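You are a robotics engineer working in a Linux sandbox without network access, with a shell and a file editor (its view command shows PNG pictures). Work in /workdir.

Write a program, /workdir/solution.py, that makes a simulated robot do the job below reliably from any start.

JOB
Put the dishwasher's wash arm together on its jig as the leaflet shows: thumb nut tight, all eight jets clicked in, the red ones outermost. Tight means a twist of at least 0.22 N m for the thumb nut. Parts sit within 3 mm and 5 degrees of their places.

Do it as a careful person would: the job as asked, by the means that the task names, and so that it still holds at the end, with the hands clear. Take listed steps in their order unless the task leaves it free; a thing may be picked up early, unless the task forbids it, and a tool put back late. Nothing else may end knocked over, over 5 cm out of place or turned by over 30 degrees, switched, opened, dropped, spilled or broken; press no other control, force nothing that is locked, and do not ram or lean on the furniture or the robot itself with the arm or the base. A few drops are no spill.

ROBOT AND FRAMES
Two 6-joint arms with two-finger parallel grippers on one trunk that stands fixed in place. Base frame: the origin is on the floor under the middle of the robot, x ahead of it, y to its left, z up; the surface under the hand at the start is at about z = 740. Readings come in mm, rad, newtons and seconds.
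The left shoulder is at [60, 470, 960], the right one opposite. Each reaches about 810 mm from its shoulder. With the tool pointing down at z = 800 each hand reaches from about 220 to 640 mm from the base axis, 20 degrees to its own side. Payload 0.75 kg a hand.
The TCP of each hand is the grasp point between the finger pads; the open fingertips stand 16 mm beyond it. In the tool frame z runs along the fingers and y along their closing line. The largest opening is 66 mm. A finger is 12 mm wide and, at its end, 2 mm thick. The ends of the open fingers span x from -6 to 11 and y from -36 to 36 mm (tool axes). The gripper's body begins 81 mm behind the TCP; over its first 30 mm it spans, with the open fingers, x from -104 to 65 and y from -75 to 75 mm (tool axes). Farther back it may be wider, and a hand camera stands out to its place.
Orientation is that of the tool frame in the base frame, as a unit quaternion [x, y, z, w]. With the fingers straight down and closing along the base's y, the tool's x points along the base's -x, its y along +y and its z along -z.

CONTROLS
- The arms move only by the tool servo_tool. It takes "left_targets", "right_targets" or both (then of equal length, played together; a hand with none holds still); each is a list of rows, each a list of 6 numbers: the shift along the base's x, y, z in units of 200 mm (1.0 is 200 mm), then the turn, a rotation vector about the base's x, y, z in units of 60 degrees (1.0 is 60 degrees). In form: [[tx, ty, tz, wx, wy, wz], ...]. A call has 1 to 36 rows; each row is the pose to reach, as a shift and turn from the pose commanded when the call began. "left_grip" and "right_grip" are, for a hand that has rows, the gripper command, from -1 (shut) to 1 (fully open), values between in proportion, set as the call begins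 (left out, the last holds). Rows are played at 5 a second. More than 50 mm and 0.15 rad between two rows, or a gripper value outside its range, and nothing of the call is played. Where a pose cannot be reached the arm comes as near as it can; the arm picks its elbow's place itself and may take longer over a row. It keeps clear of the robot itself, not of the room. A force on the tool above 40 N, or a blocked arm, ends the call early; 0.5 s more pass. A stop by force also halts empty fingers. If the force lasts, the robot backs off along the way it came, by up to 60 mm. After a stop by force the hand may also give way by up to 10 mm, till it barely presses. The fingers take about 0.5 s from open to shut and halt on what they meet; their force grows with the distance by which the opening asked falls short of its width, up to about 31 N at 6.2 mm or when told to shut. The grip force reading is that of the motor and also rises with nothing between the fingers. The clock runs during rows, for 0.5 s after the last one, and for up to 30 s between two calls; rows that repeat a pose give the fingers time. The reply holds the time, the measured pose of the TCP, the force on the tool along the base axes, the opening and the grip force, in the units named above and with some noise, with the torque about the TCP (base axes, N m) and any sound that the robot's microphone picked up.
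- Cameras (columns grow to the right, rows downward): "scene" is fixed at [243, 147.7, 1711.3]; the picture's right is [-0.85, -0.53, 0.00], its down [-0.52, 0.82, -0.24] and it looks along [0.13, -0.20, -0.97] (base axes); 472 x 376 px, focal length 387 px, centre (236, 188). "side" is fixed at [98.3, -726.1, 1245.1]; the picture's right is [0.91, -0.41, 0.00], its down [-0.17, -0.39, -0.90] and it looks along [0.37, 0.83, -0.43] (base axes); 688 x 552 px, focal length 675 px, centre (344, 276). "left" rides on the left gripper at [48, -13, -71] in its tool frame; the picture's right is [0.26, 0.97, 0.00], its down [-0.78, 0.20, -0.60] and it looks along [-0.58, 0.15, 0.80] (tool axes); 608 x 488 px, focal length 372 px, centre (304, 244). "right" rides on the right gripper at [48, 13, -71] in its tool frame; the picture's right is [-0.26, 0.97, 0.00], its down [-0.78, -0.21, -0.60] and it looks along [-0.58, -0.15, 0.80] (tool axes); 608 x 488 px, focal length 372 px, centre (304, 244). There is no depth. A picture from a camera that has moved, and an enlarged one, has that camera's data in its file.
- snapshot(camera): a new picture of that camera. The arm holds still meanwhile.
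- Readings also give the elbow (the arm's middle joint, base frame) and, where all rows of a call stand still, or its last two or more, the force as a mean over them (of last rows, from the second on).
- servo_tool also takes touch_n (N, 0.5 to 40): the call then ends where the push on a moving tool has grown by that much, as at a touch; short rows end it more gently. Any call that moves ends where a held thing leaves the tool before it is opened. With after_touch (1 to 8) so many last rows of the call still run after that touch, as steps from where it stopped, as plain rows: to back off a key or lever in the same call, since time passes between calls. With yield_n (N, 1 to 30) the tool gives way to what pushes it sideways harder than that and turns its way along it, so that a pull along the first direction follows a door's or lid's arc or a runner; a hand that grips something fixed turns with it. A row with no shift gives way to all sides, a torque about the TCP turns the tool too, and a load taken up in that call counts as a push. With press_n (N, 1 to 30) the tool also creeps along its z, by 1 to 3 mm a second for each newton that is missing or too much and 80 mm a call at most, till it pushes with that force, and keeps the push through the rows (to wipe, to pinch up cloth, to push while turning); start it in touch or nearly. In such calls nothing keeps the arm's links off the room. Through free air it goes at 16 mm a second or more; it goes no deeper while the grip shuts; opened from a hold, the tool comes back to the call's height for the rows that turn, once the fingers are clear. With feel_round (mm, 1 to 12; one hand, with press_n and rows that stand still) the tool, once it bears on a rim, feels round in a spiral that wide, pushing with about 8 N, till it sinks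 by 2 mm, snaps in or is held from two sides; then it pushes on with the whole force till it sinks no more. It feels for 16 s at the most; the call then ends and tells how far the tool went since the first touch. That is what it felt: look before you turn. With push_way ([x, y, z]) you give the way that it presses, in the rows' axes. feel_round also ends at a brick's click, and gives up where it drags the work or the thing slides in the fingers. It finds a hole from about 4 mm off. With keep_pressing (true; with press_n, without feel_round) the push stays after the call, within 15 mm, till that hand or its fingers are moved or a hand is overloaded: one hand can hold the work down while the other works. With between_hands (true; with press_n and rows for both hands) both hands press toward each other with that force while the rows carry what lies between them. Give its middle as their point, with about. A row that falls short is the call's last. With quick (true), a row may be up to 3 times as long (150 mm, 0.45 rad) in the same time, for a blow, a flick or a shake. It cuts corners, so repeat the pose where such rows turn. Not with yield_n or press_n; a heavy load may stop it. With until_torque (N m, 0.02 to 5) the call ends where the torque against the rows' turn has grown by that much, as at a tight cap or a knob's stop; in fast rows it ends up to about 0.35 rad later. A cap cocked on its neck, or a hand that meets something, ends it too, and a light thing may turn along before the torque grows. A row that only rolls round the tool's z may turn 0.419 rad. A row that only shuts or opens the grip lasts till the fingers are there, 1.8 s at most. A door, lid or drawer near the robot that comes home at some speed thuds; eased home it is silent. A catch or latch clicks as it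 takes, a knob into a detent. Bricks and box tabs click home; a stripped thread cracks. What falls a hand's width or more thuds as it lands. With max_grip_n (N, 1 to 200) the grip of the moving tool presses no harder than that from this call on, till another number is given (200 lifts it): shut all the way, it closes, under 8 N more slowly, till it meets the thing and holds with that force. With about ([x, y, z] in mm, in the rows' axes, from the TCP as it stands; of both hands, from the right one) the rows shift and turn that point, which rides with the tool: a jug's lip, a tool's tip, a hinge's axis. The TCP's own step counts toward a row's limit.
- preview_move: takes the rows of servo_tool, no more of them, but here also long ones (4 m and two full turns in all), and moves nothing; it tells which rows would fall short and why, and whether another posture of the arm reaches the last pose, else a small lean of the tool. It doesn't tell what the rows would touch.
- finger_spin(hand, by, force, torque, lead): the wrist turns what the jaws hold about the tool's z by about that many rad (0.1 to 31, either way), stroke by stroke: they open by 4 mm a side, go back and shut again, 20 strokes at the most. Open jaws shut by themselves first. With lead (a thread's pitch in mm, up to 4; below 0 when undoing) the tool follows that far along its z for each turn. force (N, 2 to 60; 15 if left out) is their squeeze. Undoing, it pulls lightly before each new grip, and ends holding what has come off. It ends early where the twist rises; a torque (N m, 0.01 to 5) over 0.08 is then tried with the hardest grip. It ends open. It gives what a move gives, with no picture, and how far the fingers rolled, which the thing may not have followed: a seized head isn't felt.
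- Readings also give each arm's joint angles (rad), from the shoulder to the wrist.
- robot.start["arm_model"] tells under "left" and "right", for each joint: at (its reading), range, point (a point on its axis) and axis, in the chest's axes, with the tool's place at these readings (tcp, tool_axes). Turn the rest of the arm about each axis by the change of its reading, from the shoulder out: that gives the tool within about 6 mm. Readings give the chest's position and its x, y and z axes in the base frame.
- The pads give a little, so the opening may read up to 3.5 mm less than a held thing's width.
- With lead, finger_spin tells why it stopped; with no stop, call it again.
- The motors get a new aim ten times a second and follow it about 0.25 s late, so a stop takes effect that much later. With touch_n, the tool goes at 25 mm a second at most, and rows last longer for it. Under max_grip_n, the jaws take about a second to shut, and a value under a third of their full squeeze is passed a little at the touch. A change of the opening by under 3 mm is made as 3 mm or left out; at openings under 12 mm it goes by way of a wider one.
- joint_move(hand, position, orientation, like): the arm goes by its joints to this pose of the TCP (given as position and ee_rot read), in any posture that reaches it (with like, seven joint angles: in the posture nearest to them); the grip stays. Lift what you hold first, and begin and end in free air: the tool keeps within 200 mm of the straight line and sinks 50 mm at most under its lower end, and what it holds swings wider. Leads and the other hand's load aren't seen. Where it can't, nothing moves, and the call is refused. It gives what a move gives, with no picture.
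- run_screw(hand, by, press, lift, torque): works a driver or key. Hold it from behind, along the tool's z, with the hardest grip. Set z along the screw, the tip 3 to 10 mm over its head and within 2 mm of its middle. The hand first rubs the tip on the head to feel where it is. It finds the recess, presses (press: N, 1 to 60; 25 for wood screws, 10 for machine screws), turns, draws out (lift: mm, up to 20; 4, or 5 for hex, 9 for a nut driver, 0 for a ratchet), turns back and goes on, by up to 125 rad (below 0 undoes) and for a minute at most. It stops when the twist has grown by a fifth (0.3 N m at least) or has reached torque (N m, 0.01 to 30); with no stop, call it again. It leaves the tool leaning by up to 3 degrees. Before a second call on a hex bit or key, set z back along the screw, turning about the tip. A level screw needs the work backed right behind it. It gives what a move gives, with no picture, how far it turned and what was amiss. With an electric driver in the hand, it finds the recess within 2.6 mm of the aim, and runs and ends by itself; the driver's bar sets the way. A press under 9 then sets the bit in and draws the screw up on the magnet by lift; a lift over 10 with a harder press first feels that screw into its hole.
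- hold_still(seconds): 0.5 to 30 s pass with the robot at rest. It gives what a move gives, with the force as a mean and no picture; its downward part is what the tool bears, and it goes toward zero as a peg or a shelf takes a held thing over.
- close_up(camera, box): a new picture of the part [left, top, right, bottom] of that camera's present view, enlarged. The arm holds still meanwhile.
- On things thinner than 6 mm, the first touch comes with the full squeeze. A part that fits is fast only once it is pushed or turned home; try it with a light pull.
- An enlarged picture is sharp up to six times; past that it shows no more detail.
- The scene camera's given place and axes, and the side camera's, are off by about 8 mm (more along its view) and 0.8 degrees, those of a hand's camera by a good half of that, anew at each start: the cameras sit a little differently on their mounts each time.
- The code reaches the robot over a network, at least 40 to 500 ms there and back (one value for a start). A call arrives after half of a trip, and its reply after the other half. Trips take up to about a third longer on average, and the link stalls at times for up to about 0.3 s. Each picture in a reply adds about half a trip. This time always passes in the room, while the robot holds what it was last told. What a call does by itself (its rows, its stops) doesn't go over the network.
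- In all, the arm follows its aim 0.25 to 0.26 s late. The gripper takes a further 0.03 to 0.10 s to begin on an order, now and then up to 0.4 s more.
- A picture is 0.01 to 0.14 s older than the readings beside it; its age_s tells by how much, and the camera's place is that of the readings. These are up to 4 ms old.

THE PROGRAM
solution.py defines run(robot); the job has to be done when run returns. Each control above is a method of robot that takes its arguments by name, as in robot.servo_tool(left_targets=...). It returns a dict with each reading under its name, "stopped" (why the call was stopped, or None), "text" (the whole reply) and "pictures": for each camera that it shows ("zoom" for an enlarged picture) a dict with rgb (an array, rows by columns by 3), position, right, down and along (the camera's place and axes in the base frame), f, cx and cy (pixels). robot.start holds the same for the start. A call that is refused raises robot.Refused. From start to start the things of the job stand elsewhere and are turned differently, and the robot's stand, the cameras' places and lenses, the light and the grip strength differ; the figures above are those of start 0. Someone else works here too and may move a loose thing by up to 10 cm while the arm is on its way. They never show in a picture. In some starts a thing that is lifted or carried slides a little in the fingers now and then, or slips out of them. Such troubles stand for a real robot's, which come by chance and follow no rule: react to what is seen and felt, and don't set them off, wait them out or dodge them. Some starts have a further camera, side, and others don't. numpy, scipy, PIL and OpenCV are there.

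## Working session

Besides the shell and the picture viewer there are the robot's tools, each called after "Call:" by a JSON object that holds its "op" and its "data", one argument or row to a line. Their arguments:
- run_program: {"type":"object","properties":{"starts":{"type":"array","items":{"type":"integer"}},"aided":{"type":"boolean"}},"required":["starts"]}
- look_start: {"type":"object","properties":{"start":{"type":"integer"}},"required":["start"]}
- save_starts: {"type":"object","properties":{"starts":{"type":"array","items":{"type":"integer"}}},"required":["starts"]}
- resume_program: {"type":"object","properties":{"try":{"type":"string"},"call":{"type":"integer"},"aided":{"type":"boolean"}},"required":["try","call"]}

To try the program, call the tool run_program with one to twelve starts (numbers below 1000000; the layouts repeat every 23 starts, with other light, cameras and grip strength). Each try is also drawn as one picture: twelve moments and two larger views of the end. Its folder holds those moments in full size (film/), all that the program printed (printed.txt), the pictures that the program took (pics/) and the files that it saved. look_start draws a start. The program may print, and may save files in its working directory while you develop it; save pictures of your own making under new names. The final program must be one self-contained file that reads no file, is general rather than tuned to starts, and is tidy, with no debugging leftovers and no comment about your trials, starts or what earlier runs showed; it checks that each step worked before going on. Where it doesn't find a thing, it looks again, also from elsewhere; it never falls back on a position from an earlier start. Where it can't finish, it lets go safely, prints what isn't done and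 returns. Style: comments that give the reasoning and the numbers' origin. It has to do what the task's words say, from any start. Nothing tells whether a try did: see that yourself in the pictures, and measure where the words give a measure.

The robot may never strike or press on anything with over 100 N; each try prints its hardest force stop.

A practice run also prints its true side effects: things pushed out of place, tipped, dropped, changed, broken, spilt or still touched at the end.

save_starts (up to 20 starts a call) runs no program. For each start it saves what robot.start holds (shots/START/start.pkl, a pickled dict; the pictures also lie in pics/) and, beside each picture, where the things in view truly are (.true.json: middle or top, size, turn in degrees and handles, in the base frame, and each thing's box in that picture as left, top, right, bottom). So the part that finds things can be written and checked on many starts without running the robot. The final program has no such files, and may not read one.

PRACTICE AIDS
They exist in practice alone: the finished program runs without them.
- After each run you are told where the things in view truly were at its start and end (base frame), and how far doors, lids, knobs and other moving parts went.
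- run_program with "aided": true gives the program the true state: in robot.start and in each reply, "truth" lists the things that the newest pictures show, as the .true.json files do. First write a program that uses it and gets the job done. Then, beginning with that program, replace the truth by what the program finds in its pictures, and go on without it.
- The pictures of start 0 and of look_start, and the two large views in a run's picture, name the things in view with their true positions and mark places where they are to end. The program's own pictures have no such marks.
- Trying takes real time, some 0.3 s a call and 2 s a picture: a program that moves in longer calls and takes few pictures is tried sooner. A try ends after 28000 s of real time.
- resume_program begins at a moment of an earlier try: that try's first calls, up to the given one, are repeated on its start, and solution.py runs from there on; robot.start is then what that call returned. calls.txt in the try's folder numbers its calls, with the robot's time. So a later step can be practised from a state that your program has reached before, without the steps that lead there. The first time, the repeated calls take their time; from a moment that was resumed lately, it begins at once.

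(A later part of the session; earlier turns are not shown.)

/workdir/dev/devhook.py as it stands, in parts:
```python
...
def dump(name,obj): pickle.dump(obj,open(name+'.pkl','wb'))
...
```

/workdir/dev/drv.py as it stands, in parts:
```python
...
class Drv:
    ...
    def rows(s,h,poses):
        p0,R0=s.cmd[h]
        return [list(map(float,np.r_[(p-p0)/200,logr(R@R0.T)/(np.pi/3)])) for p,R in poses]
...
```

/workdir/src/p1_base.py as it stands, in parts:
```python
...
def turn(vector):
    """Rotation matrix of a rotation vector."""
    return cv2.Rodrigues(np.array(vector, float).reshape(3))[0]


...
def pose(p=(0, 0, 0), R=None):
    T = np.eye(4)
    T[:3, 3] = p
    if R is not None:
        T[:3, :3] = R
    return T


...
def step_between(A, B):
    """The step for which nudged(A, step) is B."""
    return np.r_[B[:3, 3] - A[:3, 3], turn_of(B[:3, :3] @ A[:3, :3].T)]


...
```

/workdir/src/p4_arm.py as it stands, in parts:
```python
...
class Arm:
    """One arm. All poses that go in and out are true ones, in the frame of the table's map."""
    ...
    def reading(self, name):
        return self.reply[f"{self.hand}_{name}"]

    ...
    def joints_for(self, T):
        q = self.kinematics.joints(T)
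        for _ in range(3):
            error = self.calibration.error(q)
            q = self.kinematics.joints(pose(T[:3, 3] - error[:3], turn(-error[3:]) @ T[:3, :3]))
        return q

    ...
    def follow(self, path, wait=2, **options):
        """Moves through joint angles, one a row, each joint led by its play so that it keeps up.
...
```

```bash
cd /workdir; cat src/p4_arm.py src/p5_survey.py; cat dev/build.py dev/lib.py dev/devhook.py dev/e2.py
```

```text
# ---------------------------------------------------------------- the arms

class Trouble(Exception):
    """A step didn't work out; whoever catches it looks again and tries anew."""


def about(axis, angle):
    """Rotation matrices about x, y or z (0, 1, 2), for one angle or many."""
    angle = np.asarray(angle, float)
    R = np.zeros(angle.shape + (3, 3))
    i, j = (axis + 1) % 3, (axis + 2) % 3
    R[..., axis, axis] = 1
    R[..., i, i] = R[..., j, j] = np.cos(angle)
    R[..., j, i], R[..., i, j] = np.sin(angle), -np.sin(angle)
    return R


JOINTS = [0, 1, 3, 4, 5, 6]            # of the seven readings; the third joint doesn't move


class Kinematics:
    """Waist, shoulder, elbow and a wrist of three joints that meet in a point.

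    The angles are: the arm's bearing, the upper arm's lean, the elbow's bend (0: straight),
    forearm roll, wrist pitch and tool roll. Sizes and ranges come from the robot's arm model."""

    def __init__(self, start, hand):
        model = start["arm_model"][hand]
        shoulder, elbow, wrist = (np.array(model["point"][i]) for i in (1, 3, 5))
        self.shoulder = shoulder + start["chest position"]
        self.upper, self.fore = np.linalg.norm(elbow - shoulder), np.linalg.norm(wrist - elbow)
        self.tool = np.linalg.norm(model["tcp"] - wrist)
        crank = angle_between(elbow - shoulder, UP) * np.sign(model["at"][1] + 0.2) - model["at"][1]
        self.zero = np.array([0, crank, -crank, 0, 0, 0])
        mirror = np.sign(model["axis"][0][2])
        self.signs = np.array([mirror, 1, 1, mirror, 1, mirror])
        self.limits = np.array(model["range"])[JOINTS] + self.zero[:, None]

    def from_readings(self, angles, position):
        """The angles as read (to 0.5 mrad), made finer by the position, which is read to 0.1 mm."""
        q = np.array(angles)[JOINTS] * self.signs + self.zero
        J = self.jacobian(q)[:3]
        return q + J.T @ np.linalg.solve(J @ J.T + 100 ** 2 * np.eye(3), position - self.forward(q)[0][:3, 3])

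    def forward(self, q):
        """The tool's pose, and a point on each joint's axis with that axis."""
        waist = about(2, q[0])
        fore = waist @ about(1, q[1] + q[2] - np.pi / 2)
        rolled = fore @ about(0, q[3])
        hand = rolled @ about(1, q[4]) @ about(0, q[5])
        elbow = self.shoulder + self.upper * (waist @ about(1, q[1]))[:, 2]
        wrist = elbow + self.fore * fore[:, 0]
        T = pose(wrist + self.tool * hand[:, 0], hand[:, ::-1] * [-1, 1, 1])
        return (T, np.array([self.shoulder, self.shoulder, elbow, wrist, wrist, wrist]),
                np.array([UP, waist[:, 1], waist[:, 1], fore[:, 0], rolled[:, 1], hand[:, 0]]))

    def jacobian(self, q):
        T, points, axes = self.forward(q)
        return np.vstack([np.cross(axes, T[:3, 3] - points).T, axes.T])

    def joints(self, T):
        """The angles for one tool pose or many, with the elbow up and the wrist pitched down."""
        R = T[..., :3, :3]
        v = T[..., :3, 3] - self.tool * R[..., 2] - self.shoulder
        far = np.linalg.norm(v, axis=-1)
        bend = np.arccos(np.clip((far ** 2 - self.upper ** 2 - self.fore ** 2) / (2 * self.upper * self.fore), -1, 1))
        lean = np.arccos(v[..., 2] / far) - np.arctan2(self.fore * np.sin(bend), self.upper + self.fore * np.cos(bend))
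        bearing = np.arctan2(v[..., 1], v[..., 0])
        fore = about(2, bearing) @ about(1, lean + bend - np.pi / 2)
        W = np.swapaxes(fore, -1, -2) @ (R[..., ::-1] * [1, 1, -1])
        return np.stack([bearing, lean, bend, np.arctan2(W[..., 1, 0], -W[..., 2, 0]),
                         np.arccos(np.clip(W[..., 0, 0], -1, 1)), np.arctan2(W[..., 0, 1], W[..., 0, 2])], axis=-1)

    def slack(self, q):
        """The least angle left to a joint's end, the straight elbow or the straight wrist."""
        low, high = self.limits[:, 0].copy(), self.limits[:, 1].copy()
        low[[2, 3, 4]], high[3] = (0.2, -2.2, 0.15), 2.2
        return np.minimum(q - low, high - q).min(-1)


class Calibration:
    """Learns from pictures how the true tool pose differs from the one that the motors report.

    A Kalman filter over: an offset of each joint, of the tool, of the arm's foot, sag in
    proportion to reach, and a small rest that holds only near the posture where it was seen."""

    SPREAD = np.r_[[0.02, 0.02, 0.02, 0.04, 0.04, 0.04], [2, 2, 2, 0.01, 0.01], [15, 15, 10, 0.012, 0.012],
                   [0.004, 0.004, 0.004], [0.4, 0.4, 0.4, 0.0015, 0.0015, 0.0015]]

    def __init__(self, kinematics):
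        self.kinematics = kinematics
        self.x, self.P, self.last = np.zeros(len(self.SPREAD)), np.diag(self.SPREAD ** 2), None

    def kept(self, q):
        return 0.0 if self.last is None else np.exp(-np.linalg.norm(q - self.last) / 0.7)

    def effects(self, q):
        T, points, axes = self.kinematics.forward(q)
        p, R, J = T[:3, 3], T[:3, :3], self.kinematics.jacobian(q)
        foot = np.block([[np.eye(3), np.cross(np.eye(3)[:2], p - points[0]).T], [np.zeros((3, 3)), np.eye(3)[:, :2]]])
        lever = (np.cross(p - points, -UP) * axes).sum(1) / [1, 500, 300, 200, 200, 1]
        return np.hstack([J, np.kron(np.eye(2), R)[:, :5], foot, (J * lever)[:, [1, 2, 4]], np.eye(6)])

    def state_at(self, q):
        fade = np.r_[np.ones(len(self.x) - 6), np.full(6, self.kept(q))]
        return self.x * fade, self.P * np.outer(fade, fade) + np.diag((1 - fade ** 2) * self.SPREAD ** 2)

    def error(self, q):
        return self.effects(q) @ self.state_at(q)[0]

    def doubt(self, q):
        """Covariance of the true tool pose."""
        A = self.effects(q)
        return A @ self.state_at(q)[1] @ A.T

    def learn(self, q, change, covariance):
        """Takes in a fit that began at the expected pose, with doubt(q) as its prior."""
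        A, (x, P) = self.effects(q), self.state_at(q)
        S = A @ P @ A.T
        gain = P @ A.T @ np.linalg.inv(S)
        self.x, self.P, self.last = x + gain @ change, P - gain @ (S - covariance) @ gain.T, q


def nominal_mount(hand):
    """The hand camera in the tool frame, as the robot's description gives it."""
    s = 1 if hand == "right" else -1
    axes = [[-0.256 * s, 0.967, 0], [-0.776, -0.205 * s, -0.597], [-0.577, -0.153 * s, 0.802]]
    return pose([48, 12.7 * s, -71], Rotation.from_matrix(np.transpose(axes)).as_matrix())


class Arm:
    """One arm. All poses that go in and out are true ones, in the frame of the table's map."""

    def __init__(self, robot, hand):
        self.robot, self.hand, self.reply = robot, hand, robot.start
        self.kinematics = Kinematics(robot.start, hand)
        self.calibration = Calibration(self.kinematics)
        self.mount = nominal_mount(hand)
        # A joint stays put till its command leads it by this much (rad); first guess from slow
        # moves to and fro, refined by settle().
        self.play = np.array([0.0035, 0.017, 0.009, 0.005, 0.005, 0.008])
        self.last_way = np.zeros(6)
        self.lead = np.zeros(6)            # how far the command is ahead of the joints, at rest
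        self.held, self.in_hand = None, None

    # --- readings

    def reading(self, name):
        return self.reply[f"{self.hand}_{name}"]

    @property
    def gap(self):
        return self.reading("finger_gap")

    @property
    def q(self):
        return self.kinematics.from_readings(self.reading("joint angles"), self.reading("position"))

    @property
    def T(self):
        return self.pose_at(self.q)

    def pose_at(self, q):
        return nudged(self.kinematics.forward(q)[0], self.calibration.error(q))

    def joints_for(self, T):
        q = self.kinematics.joints(T)
        for _ in range(3):
            error = self.calibration.error(q)
            q = self.kinematics.joints(pose(T[:3, 3] - error[:3], turn(-error[3:]) @ T[:3, :3]))
        return q

    def fingers(self, T=None):
        return Thing("fingers", self.T if T is None else T, finger_shape(self.gap))

    # --- moving

    def send(self, commands, **options):
        """Plays joint commands as rows, from the command that stands; returns why it stopped, if so."""
        base = self.q + self.lead
        options = {f"{self.hand}_grip" if k == "grip" else k: v for k, v in options.items()}
        for i in range(0, len(commands), 36):
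            start = self.kinematics.forward(base)[0]
            rows = [(step_between(start, self.kinematics.forward(c)[0]) / np.repeat([200, np.pi / 3], 3)).tolist()
                    for c in commands[i:i + 36]]
            self.reply = self.robot.servo_tool(**{f"{self.hand}_targets": rows}, **options)
            if self.reply["stopped"]:
                self.lead = np.zeros(6)
                return self.reply["stopped"]
            base = commands[i:i + 36][-1]
        self.lead = base - self.q
        return None

    def filled(self, commands, mm=45.0, rad=0.13):
        """The commands with others put in between, so that no row is longer than mm and rad."""
        out, last = [], self.q + self.lead
        for c in commands:
            step = step_between(self.kinematics.forward(last)[0], self.kinematics.forward(c)[0])
            n = int(max(np.linalg.norm(step[:3]) / mm, np.linalg.norm(step[3:]) / rad, np.abs(c - last).max() / 0.3)) + 1
            out += [last + (c - last) * (k + 1) / n for k in range(n)]
            last = c
        return out

    def follow(self, path, wait=2, **options):
        """Moves through joint angles, one a row, each joint led by its play so that it keeps up.

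        At the end the lead is taken back: the arm then rests in the middle of its friction,
        where it doesn't creep. What the command is then ahead of the joints is only sag."""
        path, way, commands = [self.q] + list(path), np.zeros(6), []
        for before, after in zip(path, path[1:]):
            way = np.where(np.abs(after - before) > 2e-4, np.sign(after - before), way)
            commands.append(after + way * self.play)
        stop = self.send(self.filled(commands + commands[-1:] * wait + path[-1:]), **options)
        self.last_way = np.where(way != 0, way, self.last_way)
        if stop:
            raise Trouble(f"the {self.hand} arm was stopped: {stop}")

    def line(self, T, mm=12.0, rad=0.07):
        """Joint angles along the straight way to T, in steps that start and end gently."""
        start = self.T
        step = step_between(start, T)
        n = int(1.4 * max(np.linalg.norm(step[:3]) / mm, np.linalg.norm(step[3:]) / rad)) + 1
        return [self.joints_for(nudged(start, step * (0.5 - 0.5 * np.cos(np.pi * (k + 1) / n)))) for k in range(n)]

    def move(self, T, mm=12.0, **options):
        """Goes straight to T through free air."""
        self.follow(self.line(T, mm), **options)
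        self.lead = np.zeros(6)

    def miss(self, T, point=(0, 0, 0)):
        """How far (mm) a point of the tool is from where T wants it; a degree counts as half a mm."""
        now = self.T
        return max(np.linalg.norm(apply(now, point) - apply(T, point)),
                   0.5 * np.linalg.norm(step_between(now, T)[3:]) / DEG)

    def settle(self, T, within=0.4, tries=4):
        """Corrects till the tool rests at T. A joint that turns back shows how large its play is."""
        for _ in range(tries):
            if self.miss(T) < within:
                break
            goal, before, last_way = self.joints_for(T), self.q, self.last_way
            self.move(T)
            way = np.sign(goal - before)
            telling = (way == -last_way) & (np.abs(goal - before) > 0.001) & (np.abs(goal - before).max() < 0.06)
            self.play = self.play + telling * np.clip(0.2 * way * (goal - self.q), -0.1 * self.play, 0.1 * self.play)

    def grip(self, gap, force=200, wait=4):
        """Asks for an opening (mm; 0 shuts with the given force) while the arm stays as it is."""
        self.send([self.q + self.lead] * wait, grip=float(np.clip(gap / 33 - 1, -1, 1)), max_grip_n=force)

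    def view(self):
        return View(self.robot.snapshot(camera=self.hand)["pictures"][self.hand], self.T @ self.mount)


# ---------------------------------------------------------------- finding the things

TABLE = 741.0          # the mat's level in the map; the calibration takes up any difference
AREA = ((190, 790), (-400, 540))       # x and y of the bench as far as either arm could work on it


def mosaic(robot, camera, area, mm_per_px=0.7):
    """One sharp picture of an area of the bench, put together from enlargements of a fixed camera."""
    whole = View(robot.start["pictures"][camera])
    (x0, x1), (y0, y1) = area
    grid = np.array([[x, y, TABLE + z] for x in np.linspace(x0, x1, 25) for y in np.linspace(y0, y1, 25) for z in (0, 60)])
    uv = whole.project(grid[whole.shows(grid, 0)]) + 0.5
    zoom = float(np.clip(np.linalg.norm(grid.mean(0) - whole.T[:3, 3]) / whole.f / mm_per_px, 1, 6))
    low, high, tile = uv.min(0), uv.max(0), whole.size / zoom
    size = np.ceil((high - low) * zoom).astype(int)
    centre = (whole.centre + 0.5 - low) * zoom
    total, weight = np.zeros((*size[::-1], 3), np.float32), np.zeros(size[::-1], np.float32)
    # Tiles overlap a little and fade into each other, so that their seams make no edges.
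    fade = np.outer(*(np.minimum(np.minimum(np.arange(n), np.arange(n)[::-1]), 12) for n in whole.size[::-1]))
    counts = np.maximum(1, np.ceil((high - low) / tile / 0.95)).astype(int)
    for i, j in np.ndindex(*counts):
        middle = low + (np.array([i, j]) + 0.5) * (high - low) / counts
        if not (np.abs(uv - middle) < tile / 2).all(1).any():
            continue
        corner = np.clip(middle - tile / 2, 0, whole.size - tile)
        part = robot.close_up(camera=camera, box=np.r_[corner, corner + tile].tolist())["pictures"]["zoom"]
        k = zoom * whole.f / part["f"]
        M = np.column_stack([k * np.eye(2), centre - 0.5 - k * (np.array([part["cx"], part["cy"]]) - 0.5)])
        share = cv2.warpAffine(fade.astype(np.float32), M, tuple(size))
        total += share[..., None] * cv2.warpAffine(part["rgb"], M, tuple(size), flags=cv2.INTER_CUBIC,
                                                    borderMode=cv2.BORDER_REPLICATE)
        weight += share
    rgb = (total / np.maximum(weight, 1e-6)[..., None]).round().astype(np.uint8)
    return View({**robot.start["pictures"][camera], "rgb": rgb, "f": zoom * whole.f, "cx": centre[0], "cy": centre[1]})


import glob,sys
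s=''.join(open(f).read() for f in sorted(glob.glob('/workdir/src/p[0-9]*.py')))
if len(sys.argv)>1: s+='\n\n'+open('/workdir/dev/devhook.py').read()+'\n\n'+open(sys.argv[1]).read()
open('/workdir/solution.py','w').write(s.rstrip()+'\n'); compile(s,'s','exec'); print(len(s.splitlines()),'lines')
import glob, sys, pickle, json, time
sys.path.insert(0,'/workdir/dev')
for _f in sorted(glob.glob('/workdir/src/p[1-9]*.py')): exec(compile(open(_f).read(),_f,'exec'))
from mm import mont
np.set_printoptions(precision=2,suppress=True,linewidth=200)
def overlay(view,things,masks=(),up=1,gamma=.75,col=(255,0,255),im=None):
    if im is None: im=cv2.resize((255*(view.rgb[:,:,::-1]/255.)**gamma).astype(np.uint8),None,fx=up,fy=up,interpolation=cv2.INTER_CUBIC).copy()
    for t in things:
        E=visible_edges(view,t,things,masks,spacing=5/up)
        for u,v in (view.project(apply(t.T,E[:,:3]))+.5)*up-.5: cv2.circle(im,(int(u*16),int(v*16)),12,col,-1,cv2.LINE_AA,4)
    return im
def readpose(r,h): return pose(r[h+'_position'],Rotation.from_quat(r[h+'_ee_rot']).as_matrix())
import pickle, time
np.set_printoptions(precision=2,suppress=True,linewidth=200)
def dump(name,obj): pickle.dump(obj,open(name+'.pkl','wb'))
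def vdict(v): return dict(rgb=v.rgb,f=v.f,cx=v.centre[0]+.5,cy=v.centre[1]+.5,position=v.given[:3,3],right=v.given[:3,0],down=v.given[:3,1],along=v.given[:3,2],T=v.T)
def run(robot):
    A={h:Arm(robot,h) for h in('left','right')}
    a=A['left']; g=np.array([-1.5,-.1,1.6,0,1.64,0]); q0=a.q; a.follow([q0+(g-q0)*k/10 for k in range(1,11)])
    a=A['right']; s=-1
    T=pose([430,s*130,900],turn([-s*.2,-.3,0])@np.diag([-1.,1,-1])); q0=a.q; q1=a.joints_for(T)
    a.follow([q0+(q1-q0)*k/10 for k in range(1,11)]); a.lead=np.zeros(6)
    c0=a.q.copy(); c=c0.copy(); log=[]
    b=np.array([4,20,10,6,5,9])/1000
    def step(cn,n=2):
        nonlocal c
        a.lead=c-a.q; a.send([cn]*n); c=cn.copy(); log.append((c-c0,a.q-c0,a.reply['clock'],a.reading('wrist_force'),a.reading('moment'),np.array(a.reading('joint angles'))[JOINTS]+a.kinematics.zero-a.q))
    for k in list(np.arange(0,2.1,.25))+[2,2,2]+list(np.arange(1.75,-2.1,-.25))+[-2,-1,0,0,1.5,.5,1.7,.7,1.9,.9,-.5,.5,-.7,.3]:
        step(c0+k*b)
    for l in log: print(l[0]*1000,l[1]*1000,np.round(l[5]*1000,1))
    dump('log',log)
```

View /workdir/start0/pics/000_side.png

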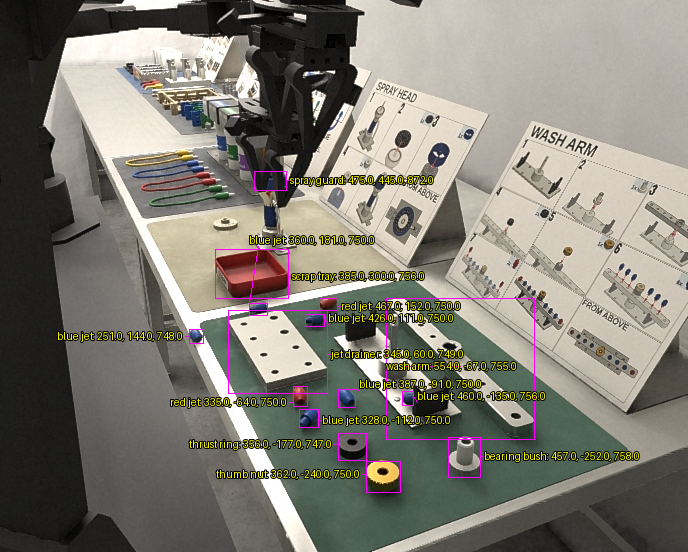

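```bash
cd /workdir; cat runs/006_start0/printed.txt | cut -c1-170; tail -5 runs/006_start0/calls.txt | cut -c1-400
```

```text
[0. 0. 0. 0. 0. 0.] [ 0.13 -0.29 -0.15  0.03 -0.01  2.  ] [-0.3 -1.   0.6 -0.1  0.7  0. ]
[1.   5.   2.5  1.5  1.25 2.25] [ 0.04 -1.09  0.54  4.02  0.66  4.  ] [-0.2 -0.2 -0.1 -0.1 -0.   0. ]
[ 2.  10.   5.   3.   2.5  4.5] [ 2.19 -1.06  1.09  2.08  4.    9.  ] [-0.3 -0.2 -0.7 -0.1 -0.4  0. ]
[ 3.   15.    7.5   4.5   3.75  6.75] [ 1.91 -0.42  3.26  2.01 10.92  9.  ] [-0.  -0.8 -0.8 -0.  -0.3  0. ]
[ 4. 20. 10.  6.  5.  9.] [ 2.8   5.03  2.82 11.68  9.13  7.  ] [ 1.1  0.7 -0.4  0.3 -0.5  0. ]
[ 5.   25.   12.5   7.5   6.25 11.25] [ 3.05  6.91  3.77 11.72  8.49  7.  ] [0.8 0.8 0.7 0.2 0.2 0. ]
[ 6.  30.  15.   9.   7.5 13.5] [ 3.47  9.98 11.48 11.86  7.91 12.  ] [ 0.4  0.8 -0.1  0.1 -0.3  0. ]
[ 7.   35.   17.5  10.5   8.75 15.75] [ 5.42 15.06 14.27 12.12 12.44 16.  ] [-0.6 -0.3  0.1 -0.2  0.2  0. ]
[ 8. 40. 20. 12. 10. 18.] [ 8.06 18.58 16.67 12.32 12.52 21.  ] [-1.2 -0.8 -0.2 -0.3  0.1  0. ]
[ 8. 40. 20. 12. 10. 18.] [ 8.4  18.76 17.73 11.82 11.9  21.  ] [ 0.5 -1.   0.7  0.1  0.7  0. ]
[ 8. 40. 20. 12. 10. 18.] [ 8.27 18.92 18.11 11.79 12.7  21.  ] [ 0.6  0.8  0.3  0.2 -0.1  0. ]
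[ 8. 40. 20. 12. 10. 18.] [ 8.4  19.26 18.86 11.82 12.44 21.  ] [0.5 0.5 0.6 0.1 0.2 0. ]
[ 7.   35.   17.5  10.5   8.75 15.75] [ 8.26 19.98 18.99 11.79 12.31 14.  ] [ 0.6 -0.3  0.4  0.2  0.3  0. ]
[ 6.  30.  15.   9.   7.5 13.5] [ 6.93 19.73 16.98 16.   13.    9.  ] [-0.1  0.  -0.6 -0.  -0.4  0. ]
[ 5.   25.   12.5   7.5   6.25 11.25] [ 7.36 19.8  11.66 12.11 14.76 11.  ] [-0.5 -0.1 -0.2 -0.1 -0.1  0. ]
[ 4. 20. 10.  6.  5.  9.] [ 6.44 20.41 10.51 13.83 11.87  7.  ] [ 0.4 -0.7  0.9  0.1  0.8  0. ]
[ 3.   15.    7.5   4.5   3.75  6.75] [ 6.31 19.96  6.03  3.83 14.98 12.  ] [ 0.6 -0.2 -0.6  0.1 -0.3  0. ]
[ 2.  10.   5.   3.   2.5  4.5] [ 6.06 19.58  5.16  3.74 14.54 11.  ] [0.8 0.1 0.3 0.2 0.1 0. ]
[1.   5.   2.5  1.5  1.25 2.25] [ 4.59 19.2   4.37  3.89  8.78 -2.  ] [ 0.3  0.5  0.1  0.1 -0.1  0. ]
[0. 0. 0. 0. 0. 0.] [ 4.14 19.43  0.33  4.04  8.67 -2.  ] [-0.3  0.3  0.1 -0.1 -0.   0. ]
[-1.   -5.   -2.5  -1.5  -1.25 -2.25] [ 4.02 18.48 -2.76  2.01  8.3  -2.  ] [-0.2 -0.8  0.2 -0.   0.3  0. ]
[ -2.  -10.   -5.   -3.   -2.5  -4.5] [ 2.53 14.59 -7.48 -0.4   8.78 -3.  ] [ 1.3  0.1 -0.1  0.4 -0.1  0. ]
[ -3.   -15.    -7.5   -4.5   -3.75  -6.75] [ -0.3   11.01  -8.24   1.91   7.14 -10.  ] [ 0.2 -0.3  0.7  0.1  0.5  0. ]
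[ -4. -20. -10.  -6.  -5.  -9.] [ -0.28   6.2   -9.95  -5.08   3.28 -10.  ] [ 0.1 -0.5  0.4  0.   0.4  0. ]
[ -5.   -25.   -12.5   -7.5   -6.25 -11.25] [ -2.54  -1.99 -11.37  -1.87  -3.03 -16.  ] [-0.6  0.7 -0.2 -0.2 -0.3  0. ]
[ -6.  -30.  -15.   -9.   -7.5 -13.5] [ -3.24  -2.85 -16.03  -2.04  -3.12 -17.  ] [ 0.1 -0.4 -0.6  0.  -0.2  0. ]
[ -7.   -35.   -17.5  -10.5   -8.75 -15.75] [ -3.96  -6.04 -24.24  -3.27   0.18 -17.  ] [ 0.8 -0.2  0.7  0.2  0.5  0. ]
[ -8. -40. -20. -12. -10. -18.] [ -5.46  -8.85 -24.53  -5.15  -1.78 -17.  ] [0.3 0.6 1.  0.1 0.4 0. ]
[ -8. -40. -20. -12. -10. -18.] [ -5.7  -10.02 -25.54  -5.18  -1.39 -17.  ] [ 0.6 -0.2 -0.   0.1  0.   0. ]
[ -4. -20. -10.  -6.  -5.  -9.] [ -5.9  -10.62 -20.28  -3.23  -3.04 -17.  ] [ 0.8  0.4 -0.3  0.2 -0.3  0. ]
[0. 0. 0. 0. 0. 0.] [ -3.75 -10.9  -14.64   1.8    1.8   -9.  ] [ 0.6  0.6  0.1  0.2 -0.2  0. ]
[0. 0. 0. 0. 0. 0.] [ -3.46 -10.28 -14.79   1.88   3.52  -9.  ] [0.3 0.  0.2 0.1 0.1 0. ]
[ 6.  30.  15.   9.   7.5 13.5] [ 6.16 12.97  4.89 11.79  8.89 16.  ] [ 0.7 -0.2 -0.5  0.2 -0.2  0. ]
[ 2.  10.   5.   3.   2.5  4.5] [ 6.32 14.85  3.67 10.8  10.14  7.  ] [ 0.5 -0.1  0.8  0.2  0.5  0. ]
[ 6.8 34.  17.  10.2  8.5 15.3] [ 7.93 15.52  7.32  7.26 10.61 19.  ] [-1.1  0.2  0.1 -0.3  0.   0. ]
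[ 2.8 14.   7.   4.2  3.5  6.3] [ 7.25 16.52  6.3   9.05 13.68  7.  ] [-0.4 -0.8  1.1 -0.1  1.   0. ]
[ 7.6 38.  19.  11.4  9.5 17.1] [ 6.9  16.44 14.35 13.98 10.38 11.  ] [-0.  -0.7  0.1 -0.   0.3  0. ]
[ 3.6 18.   9.   5.4  4.5  8.1] [ 6.5  16.13 11.83  8.88 10.8  12.  ] [ 0.4 -0.4 -0.4  0.1 -0.2  0. ]
[ -2.  -10.   -5.   -3.   -2.5  -4.5] [ -0.31  16.25  -3.32   8.91   7.02 -12.  ] [ 0.2 -0.5  0.7  0.1  0.6  0. ]
[ 2.  10.   5.   3.   2.5  4.5] [-0.18 15.92 -4.38  6.96  7.71 -2.  ] [ 0.  -0.2 -0.2  0.  -0.1  0. ]
[ -2.8 -14.   -7.   -4.2  -3.5  -6.3] [ -3.13  11.01  -3.77   6.99   2.08 -14.  ] [-0.  -0.3 -0.8 -0.  -0.4  0. ]
[1.2 6.  3.  1.8 1.5 2.7] [-2.64 10.53 -4.2   6.84  1.96 -2.  ] [ 0.5  0.2 -0.4  0.1 -0.3  0. ]
40 52.3 s servo_tool
41 53.4 s servo_tool
42 54.6 s servo_tool
43 55.7 s servo_tool
44 56.8 s servo_tool
```

```bash
cd /workdir; cat > dev/e3.py <<'EOF'
def run(robot):
    A={h:Arm(robot,h) for h in('left','right')}
    a=A['left']; g=np.array([-1.5,-.1,1.6,0,1.64,0]); q0=a.q; a.follow([q0+(g-q0)*k/10 for k in range(1,11)])
    a=A['right']; s=-1
    T=pose([430,s*130,900],turn([-s*.2,-.3,0])@np.diag([-1.,1,-1])); q0=a.q; q1=a.joints_for(T)
    a.follow([q0+(q1-q0)*k/10 for k in range(1,11)]); a.lead=np.zeros(6)
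    log=[]; c=np.zeros(6); T0=a.T; qq=a.q
    def step(tag,d,n=1,hold=1):
        nonlocal c
        d=np.array(d,float); rows=[(d*(k+1)/n/np.repeat([200,np.pi/3],3)).tolist() for k in range(n)]
        a.reply=robot.servo_tool(right_targets=rows+rows[-1:]*hold); c=c+d
        log.append((tag,c.copy(),step_between(T0,a.T),a.q-qq,a.reading('wrist_force'),a.reading('moment'),a.reply['clock']))
    for i in range(5): step('zero',np.zeros(6))
    for i in range(10): step('tiny',[0.001*(-1)**i,0,0,0,0,0])
    for i in range(20): step('x+',[.5,0,0,0,0,0])
    for i in range(30): step('x-',[-.5,0,0,0,0,0])
    for i in range(25): step('z-',[0,0,-1,0,0,0])
    for i in range(15): step('roll',np.r_[0,0,0,T0[:3,2]*.002])
    for i in range(15): step('y+',[0,.5,0,0,0,0],4)
    with open('log.txt','w') as f:
        for l in log: print(l[0],l[1]*[1,1,1,1e3,1e3,1e3],l[2]*[1,1,1,1e3,1e3,1e3],np.round(l[3]*1000,0),np.array(l[4]),file=f)
    dump('log',log); print(a.reply['text'])
EOF
python3 dev/build.py dev/e3.py
```

```text
755 lines
```

Call:
{"op": "run_program", "data": {
  "starts": [0]
}}

```text
start 0: the program ran to its end; ended at 155 s after 122 calls; force stops 0; side effects: none; picture: runs/007_start0/film.png
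truly, at the start (base frame, mm): bearing bush middle [457.0, -252.0, 758.0], turned -45.0 degrees; wash arm middle [554.0, -67.0, 755.0], turned -92.0 degrees; thrust ring middle [356.0, -177.0, 747.0], turned 94.0 degrees; thumb nut middle [362.0, -240.0, 750.0], turned -140.0 degrees; blue jet middle [426.0, 111.0, 750.0], turned 167.0 degrees; blue jet middle [387.0, -91.0, 750.0], turned 94.0 degrees; blue jet middle [460.0, -135.0, 756.0], turned -19.0 degrees; red jet middle [467.0, 152.0, 750.0], turned 12.0 degrees; blue jet middle [251.0, 144.0, 748.0], turned -174.0 degrees; blue jet middle [360.0, 181.0, 750.0], turned 163.0 degrees; blue jet middle [328.0, -112.0, 750.0], turned -147.0 degrees; red jet middle [335.0, -64.0, 750.0], turned 75.0 degrees; jet drainer middle [345.0, 60.0, 749.0], turned -90.0 degrees; scrap tray middle [385.0, 300.0, 756.0], turned -90.0 degrees; knurled nut middle [475.0, 445.0, 890.0], turned -90.0 degrees; spray guard middle [475.0, 445.0, 872.0], turned -90.0 degrees
truly, at the end (base frame, mm): bearing bush middle [457.0, -252.0, 758.0], turned -45.0 degrees; wash arm middle [554.0, -67.0, 755.0], turned -92.0 degrees; thrust ring middle [356.0, -177.0, 747.0], turned 94.0 degrees; thumb nut middle [362.0, -240.0, 750.0], turned -140.0 degrees; blue jet middle [426.0, 111.0, 750.0], turned 167.0 degrees; blue jet middle [387.0, -91.0, 750.0], turned 94.0 degrees; blue jet middle [460.0, -135.0, 756.0], turned -19.0 degrees; red jet middle [467.0, 152.0, 750.0], turned 12.0 degrees; blue jet middle [251.0, 144.0, 748.0], turned -174.0 degrees; blue jet middle [360.0, 181.0, 750.0], turned 163.0 degrees; blue jet middle [328.0, -112.0, 750.0], turned -147.0 degrees; red jet middle [335.0, -64.0, 750.0], turned 75.0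 degrees; jet drainer middle [345.0, 60.0, 749.0], turned -90.0 degrees; wash arm leaflet middle [787.0, -47.0, 873.0], turned -90.0 degrees; scrap tray middle [385.0, 300.0, 756.0], turned -90.0 degrees
clock: 155.1
left_position: [80.1, 203.3, 1093.0]
left_ee_rot: [0.681, 0.732, -0.008, -0.008]
left_wrist_force: [0.1, -0.9, 0.9]
left_moment: [0.0, -0.01, -0.01]
left_finger_gap: 66.1
left_grasp_force: 0.0
left_joint angles: [1.478, -0.297, 0.0, 1.773, 0.023, 1.665, -0.019]
left_elbow: [57.2, 501.2, 1264.1]
right_position: [421.4, -127.3, 875.3]
right_ee_rot: [0.019, 0.984, 0.101, 0.147]
right_wrist_force: [-2.5, -4.0, -1.2]
right_moment: [0.07, -0.05, 0.0]
right_finger_gap: 66.1
right_grasp_force: 0.0
right_joint angles: [0.787, 0.394, 0.0, 1.707, -0.112, 0.693, 0.897]
right_elbow: [180.1, -349.0, 1214.0]
right joints allow a turn about the tool's z of: [2.094, -3.84]
chest position: [-0.0, -0.0, 960.0]
chest axes: [[1.0, 0.0, 0.0], [0.0, 1.0, 0.0], [0.0, 0.0, 1.0]]
```

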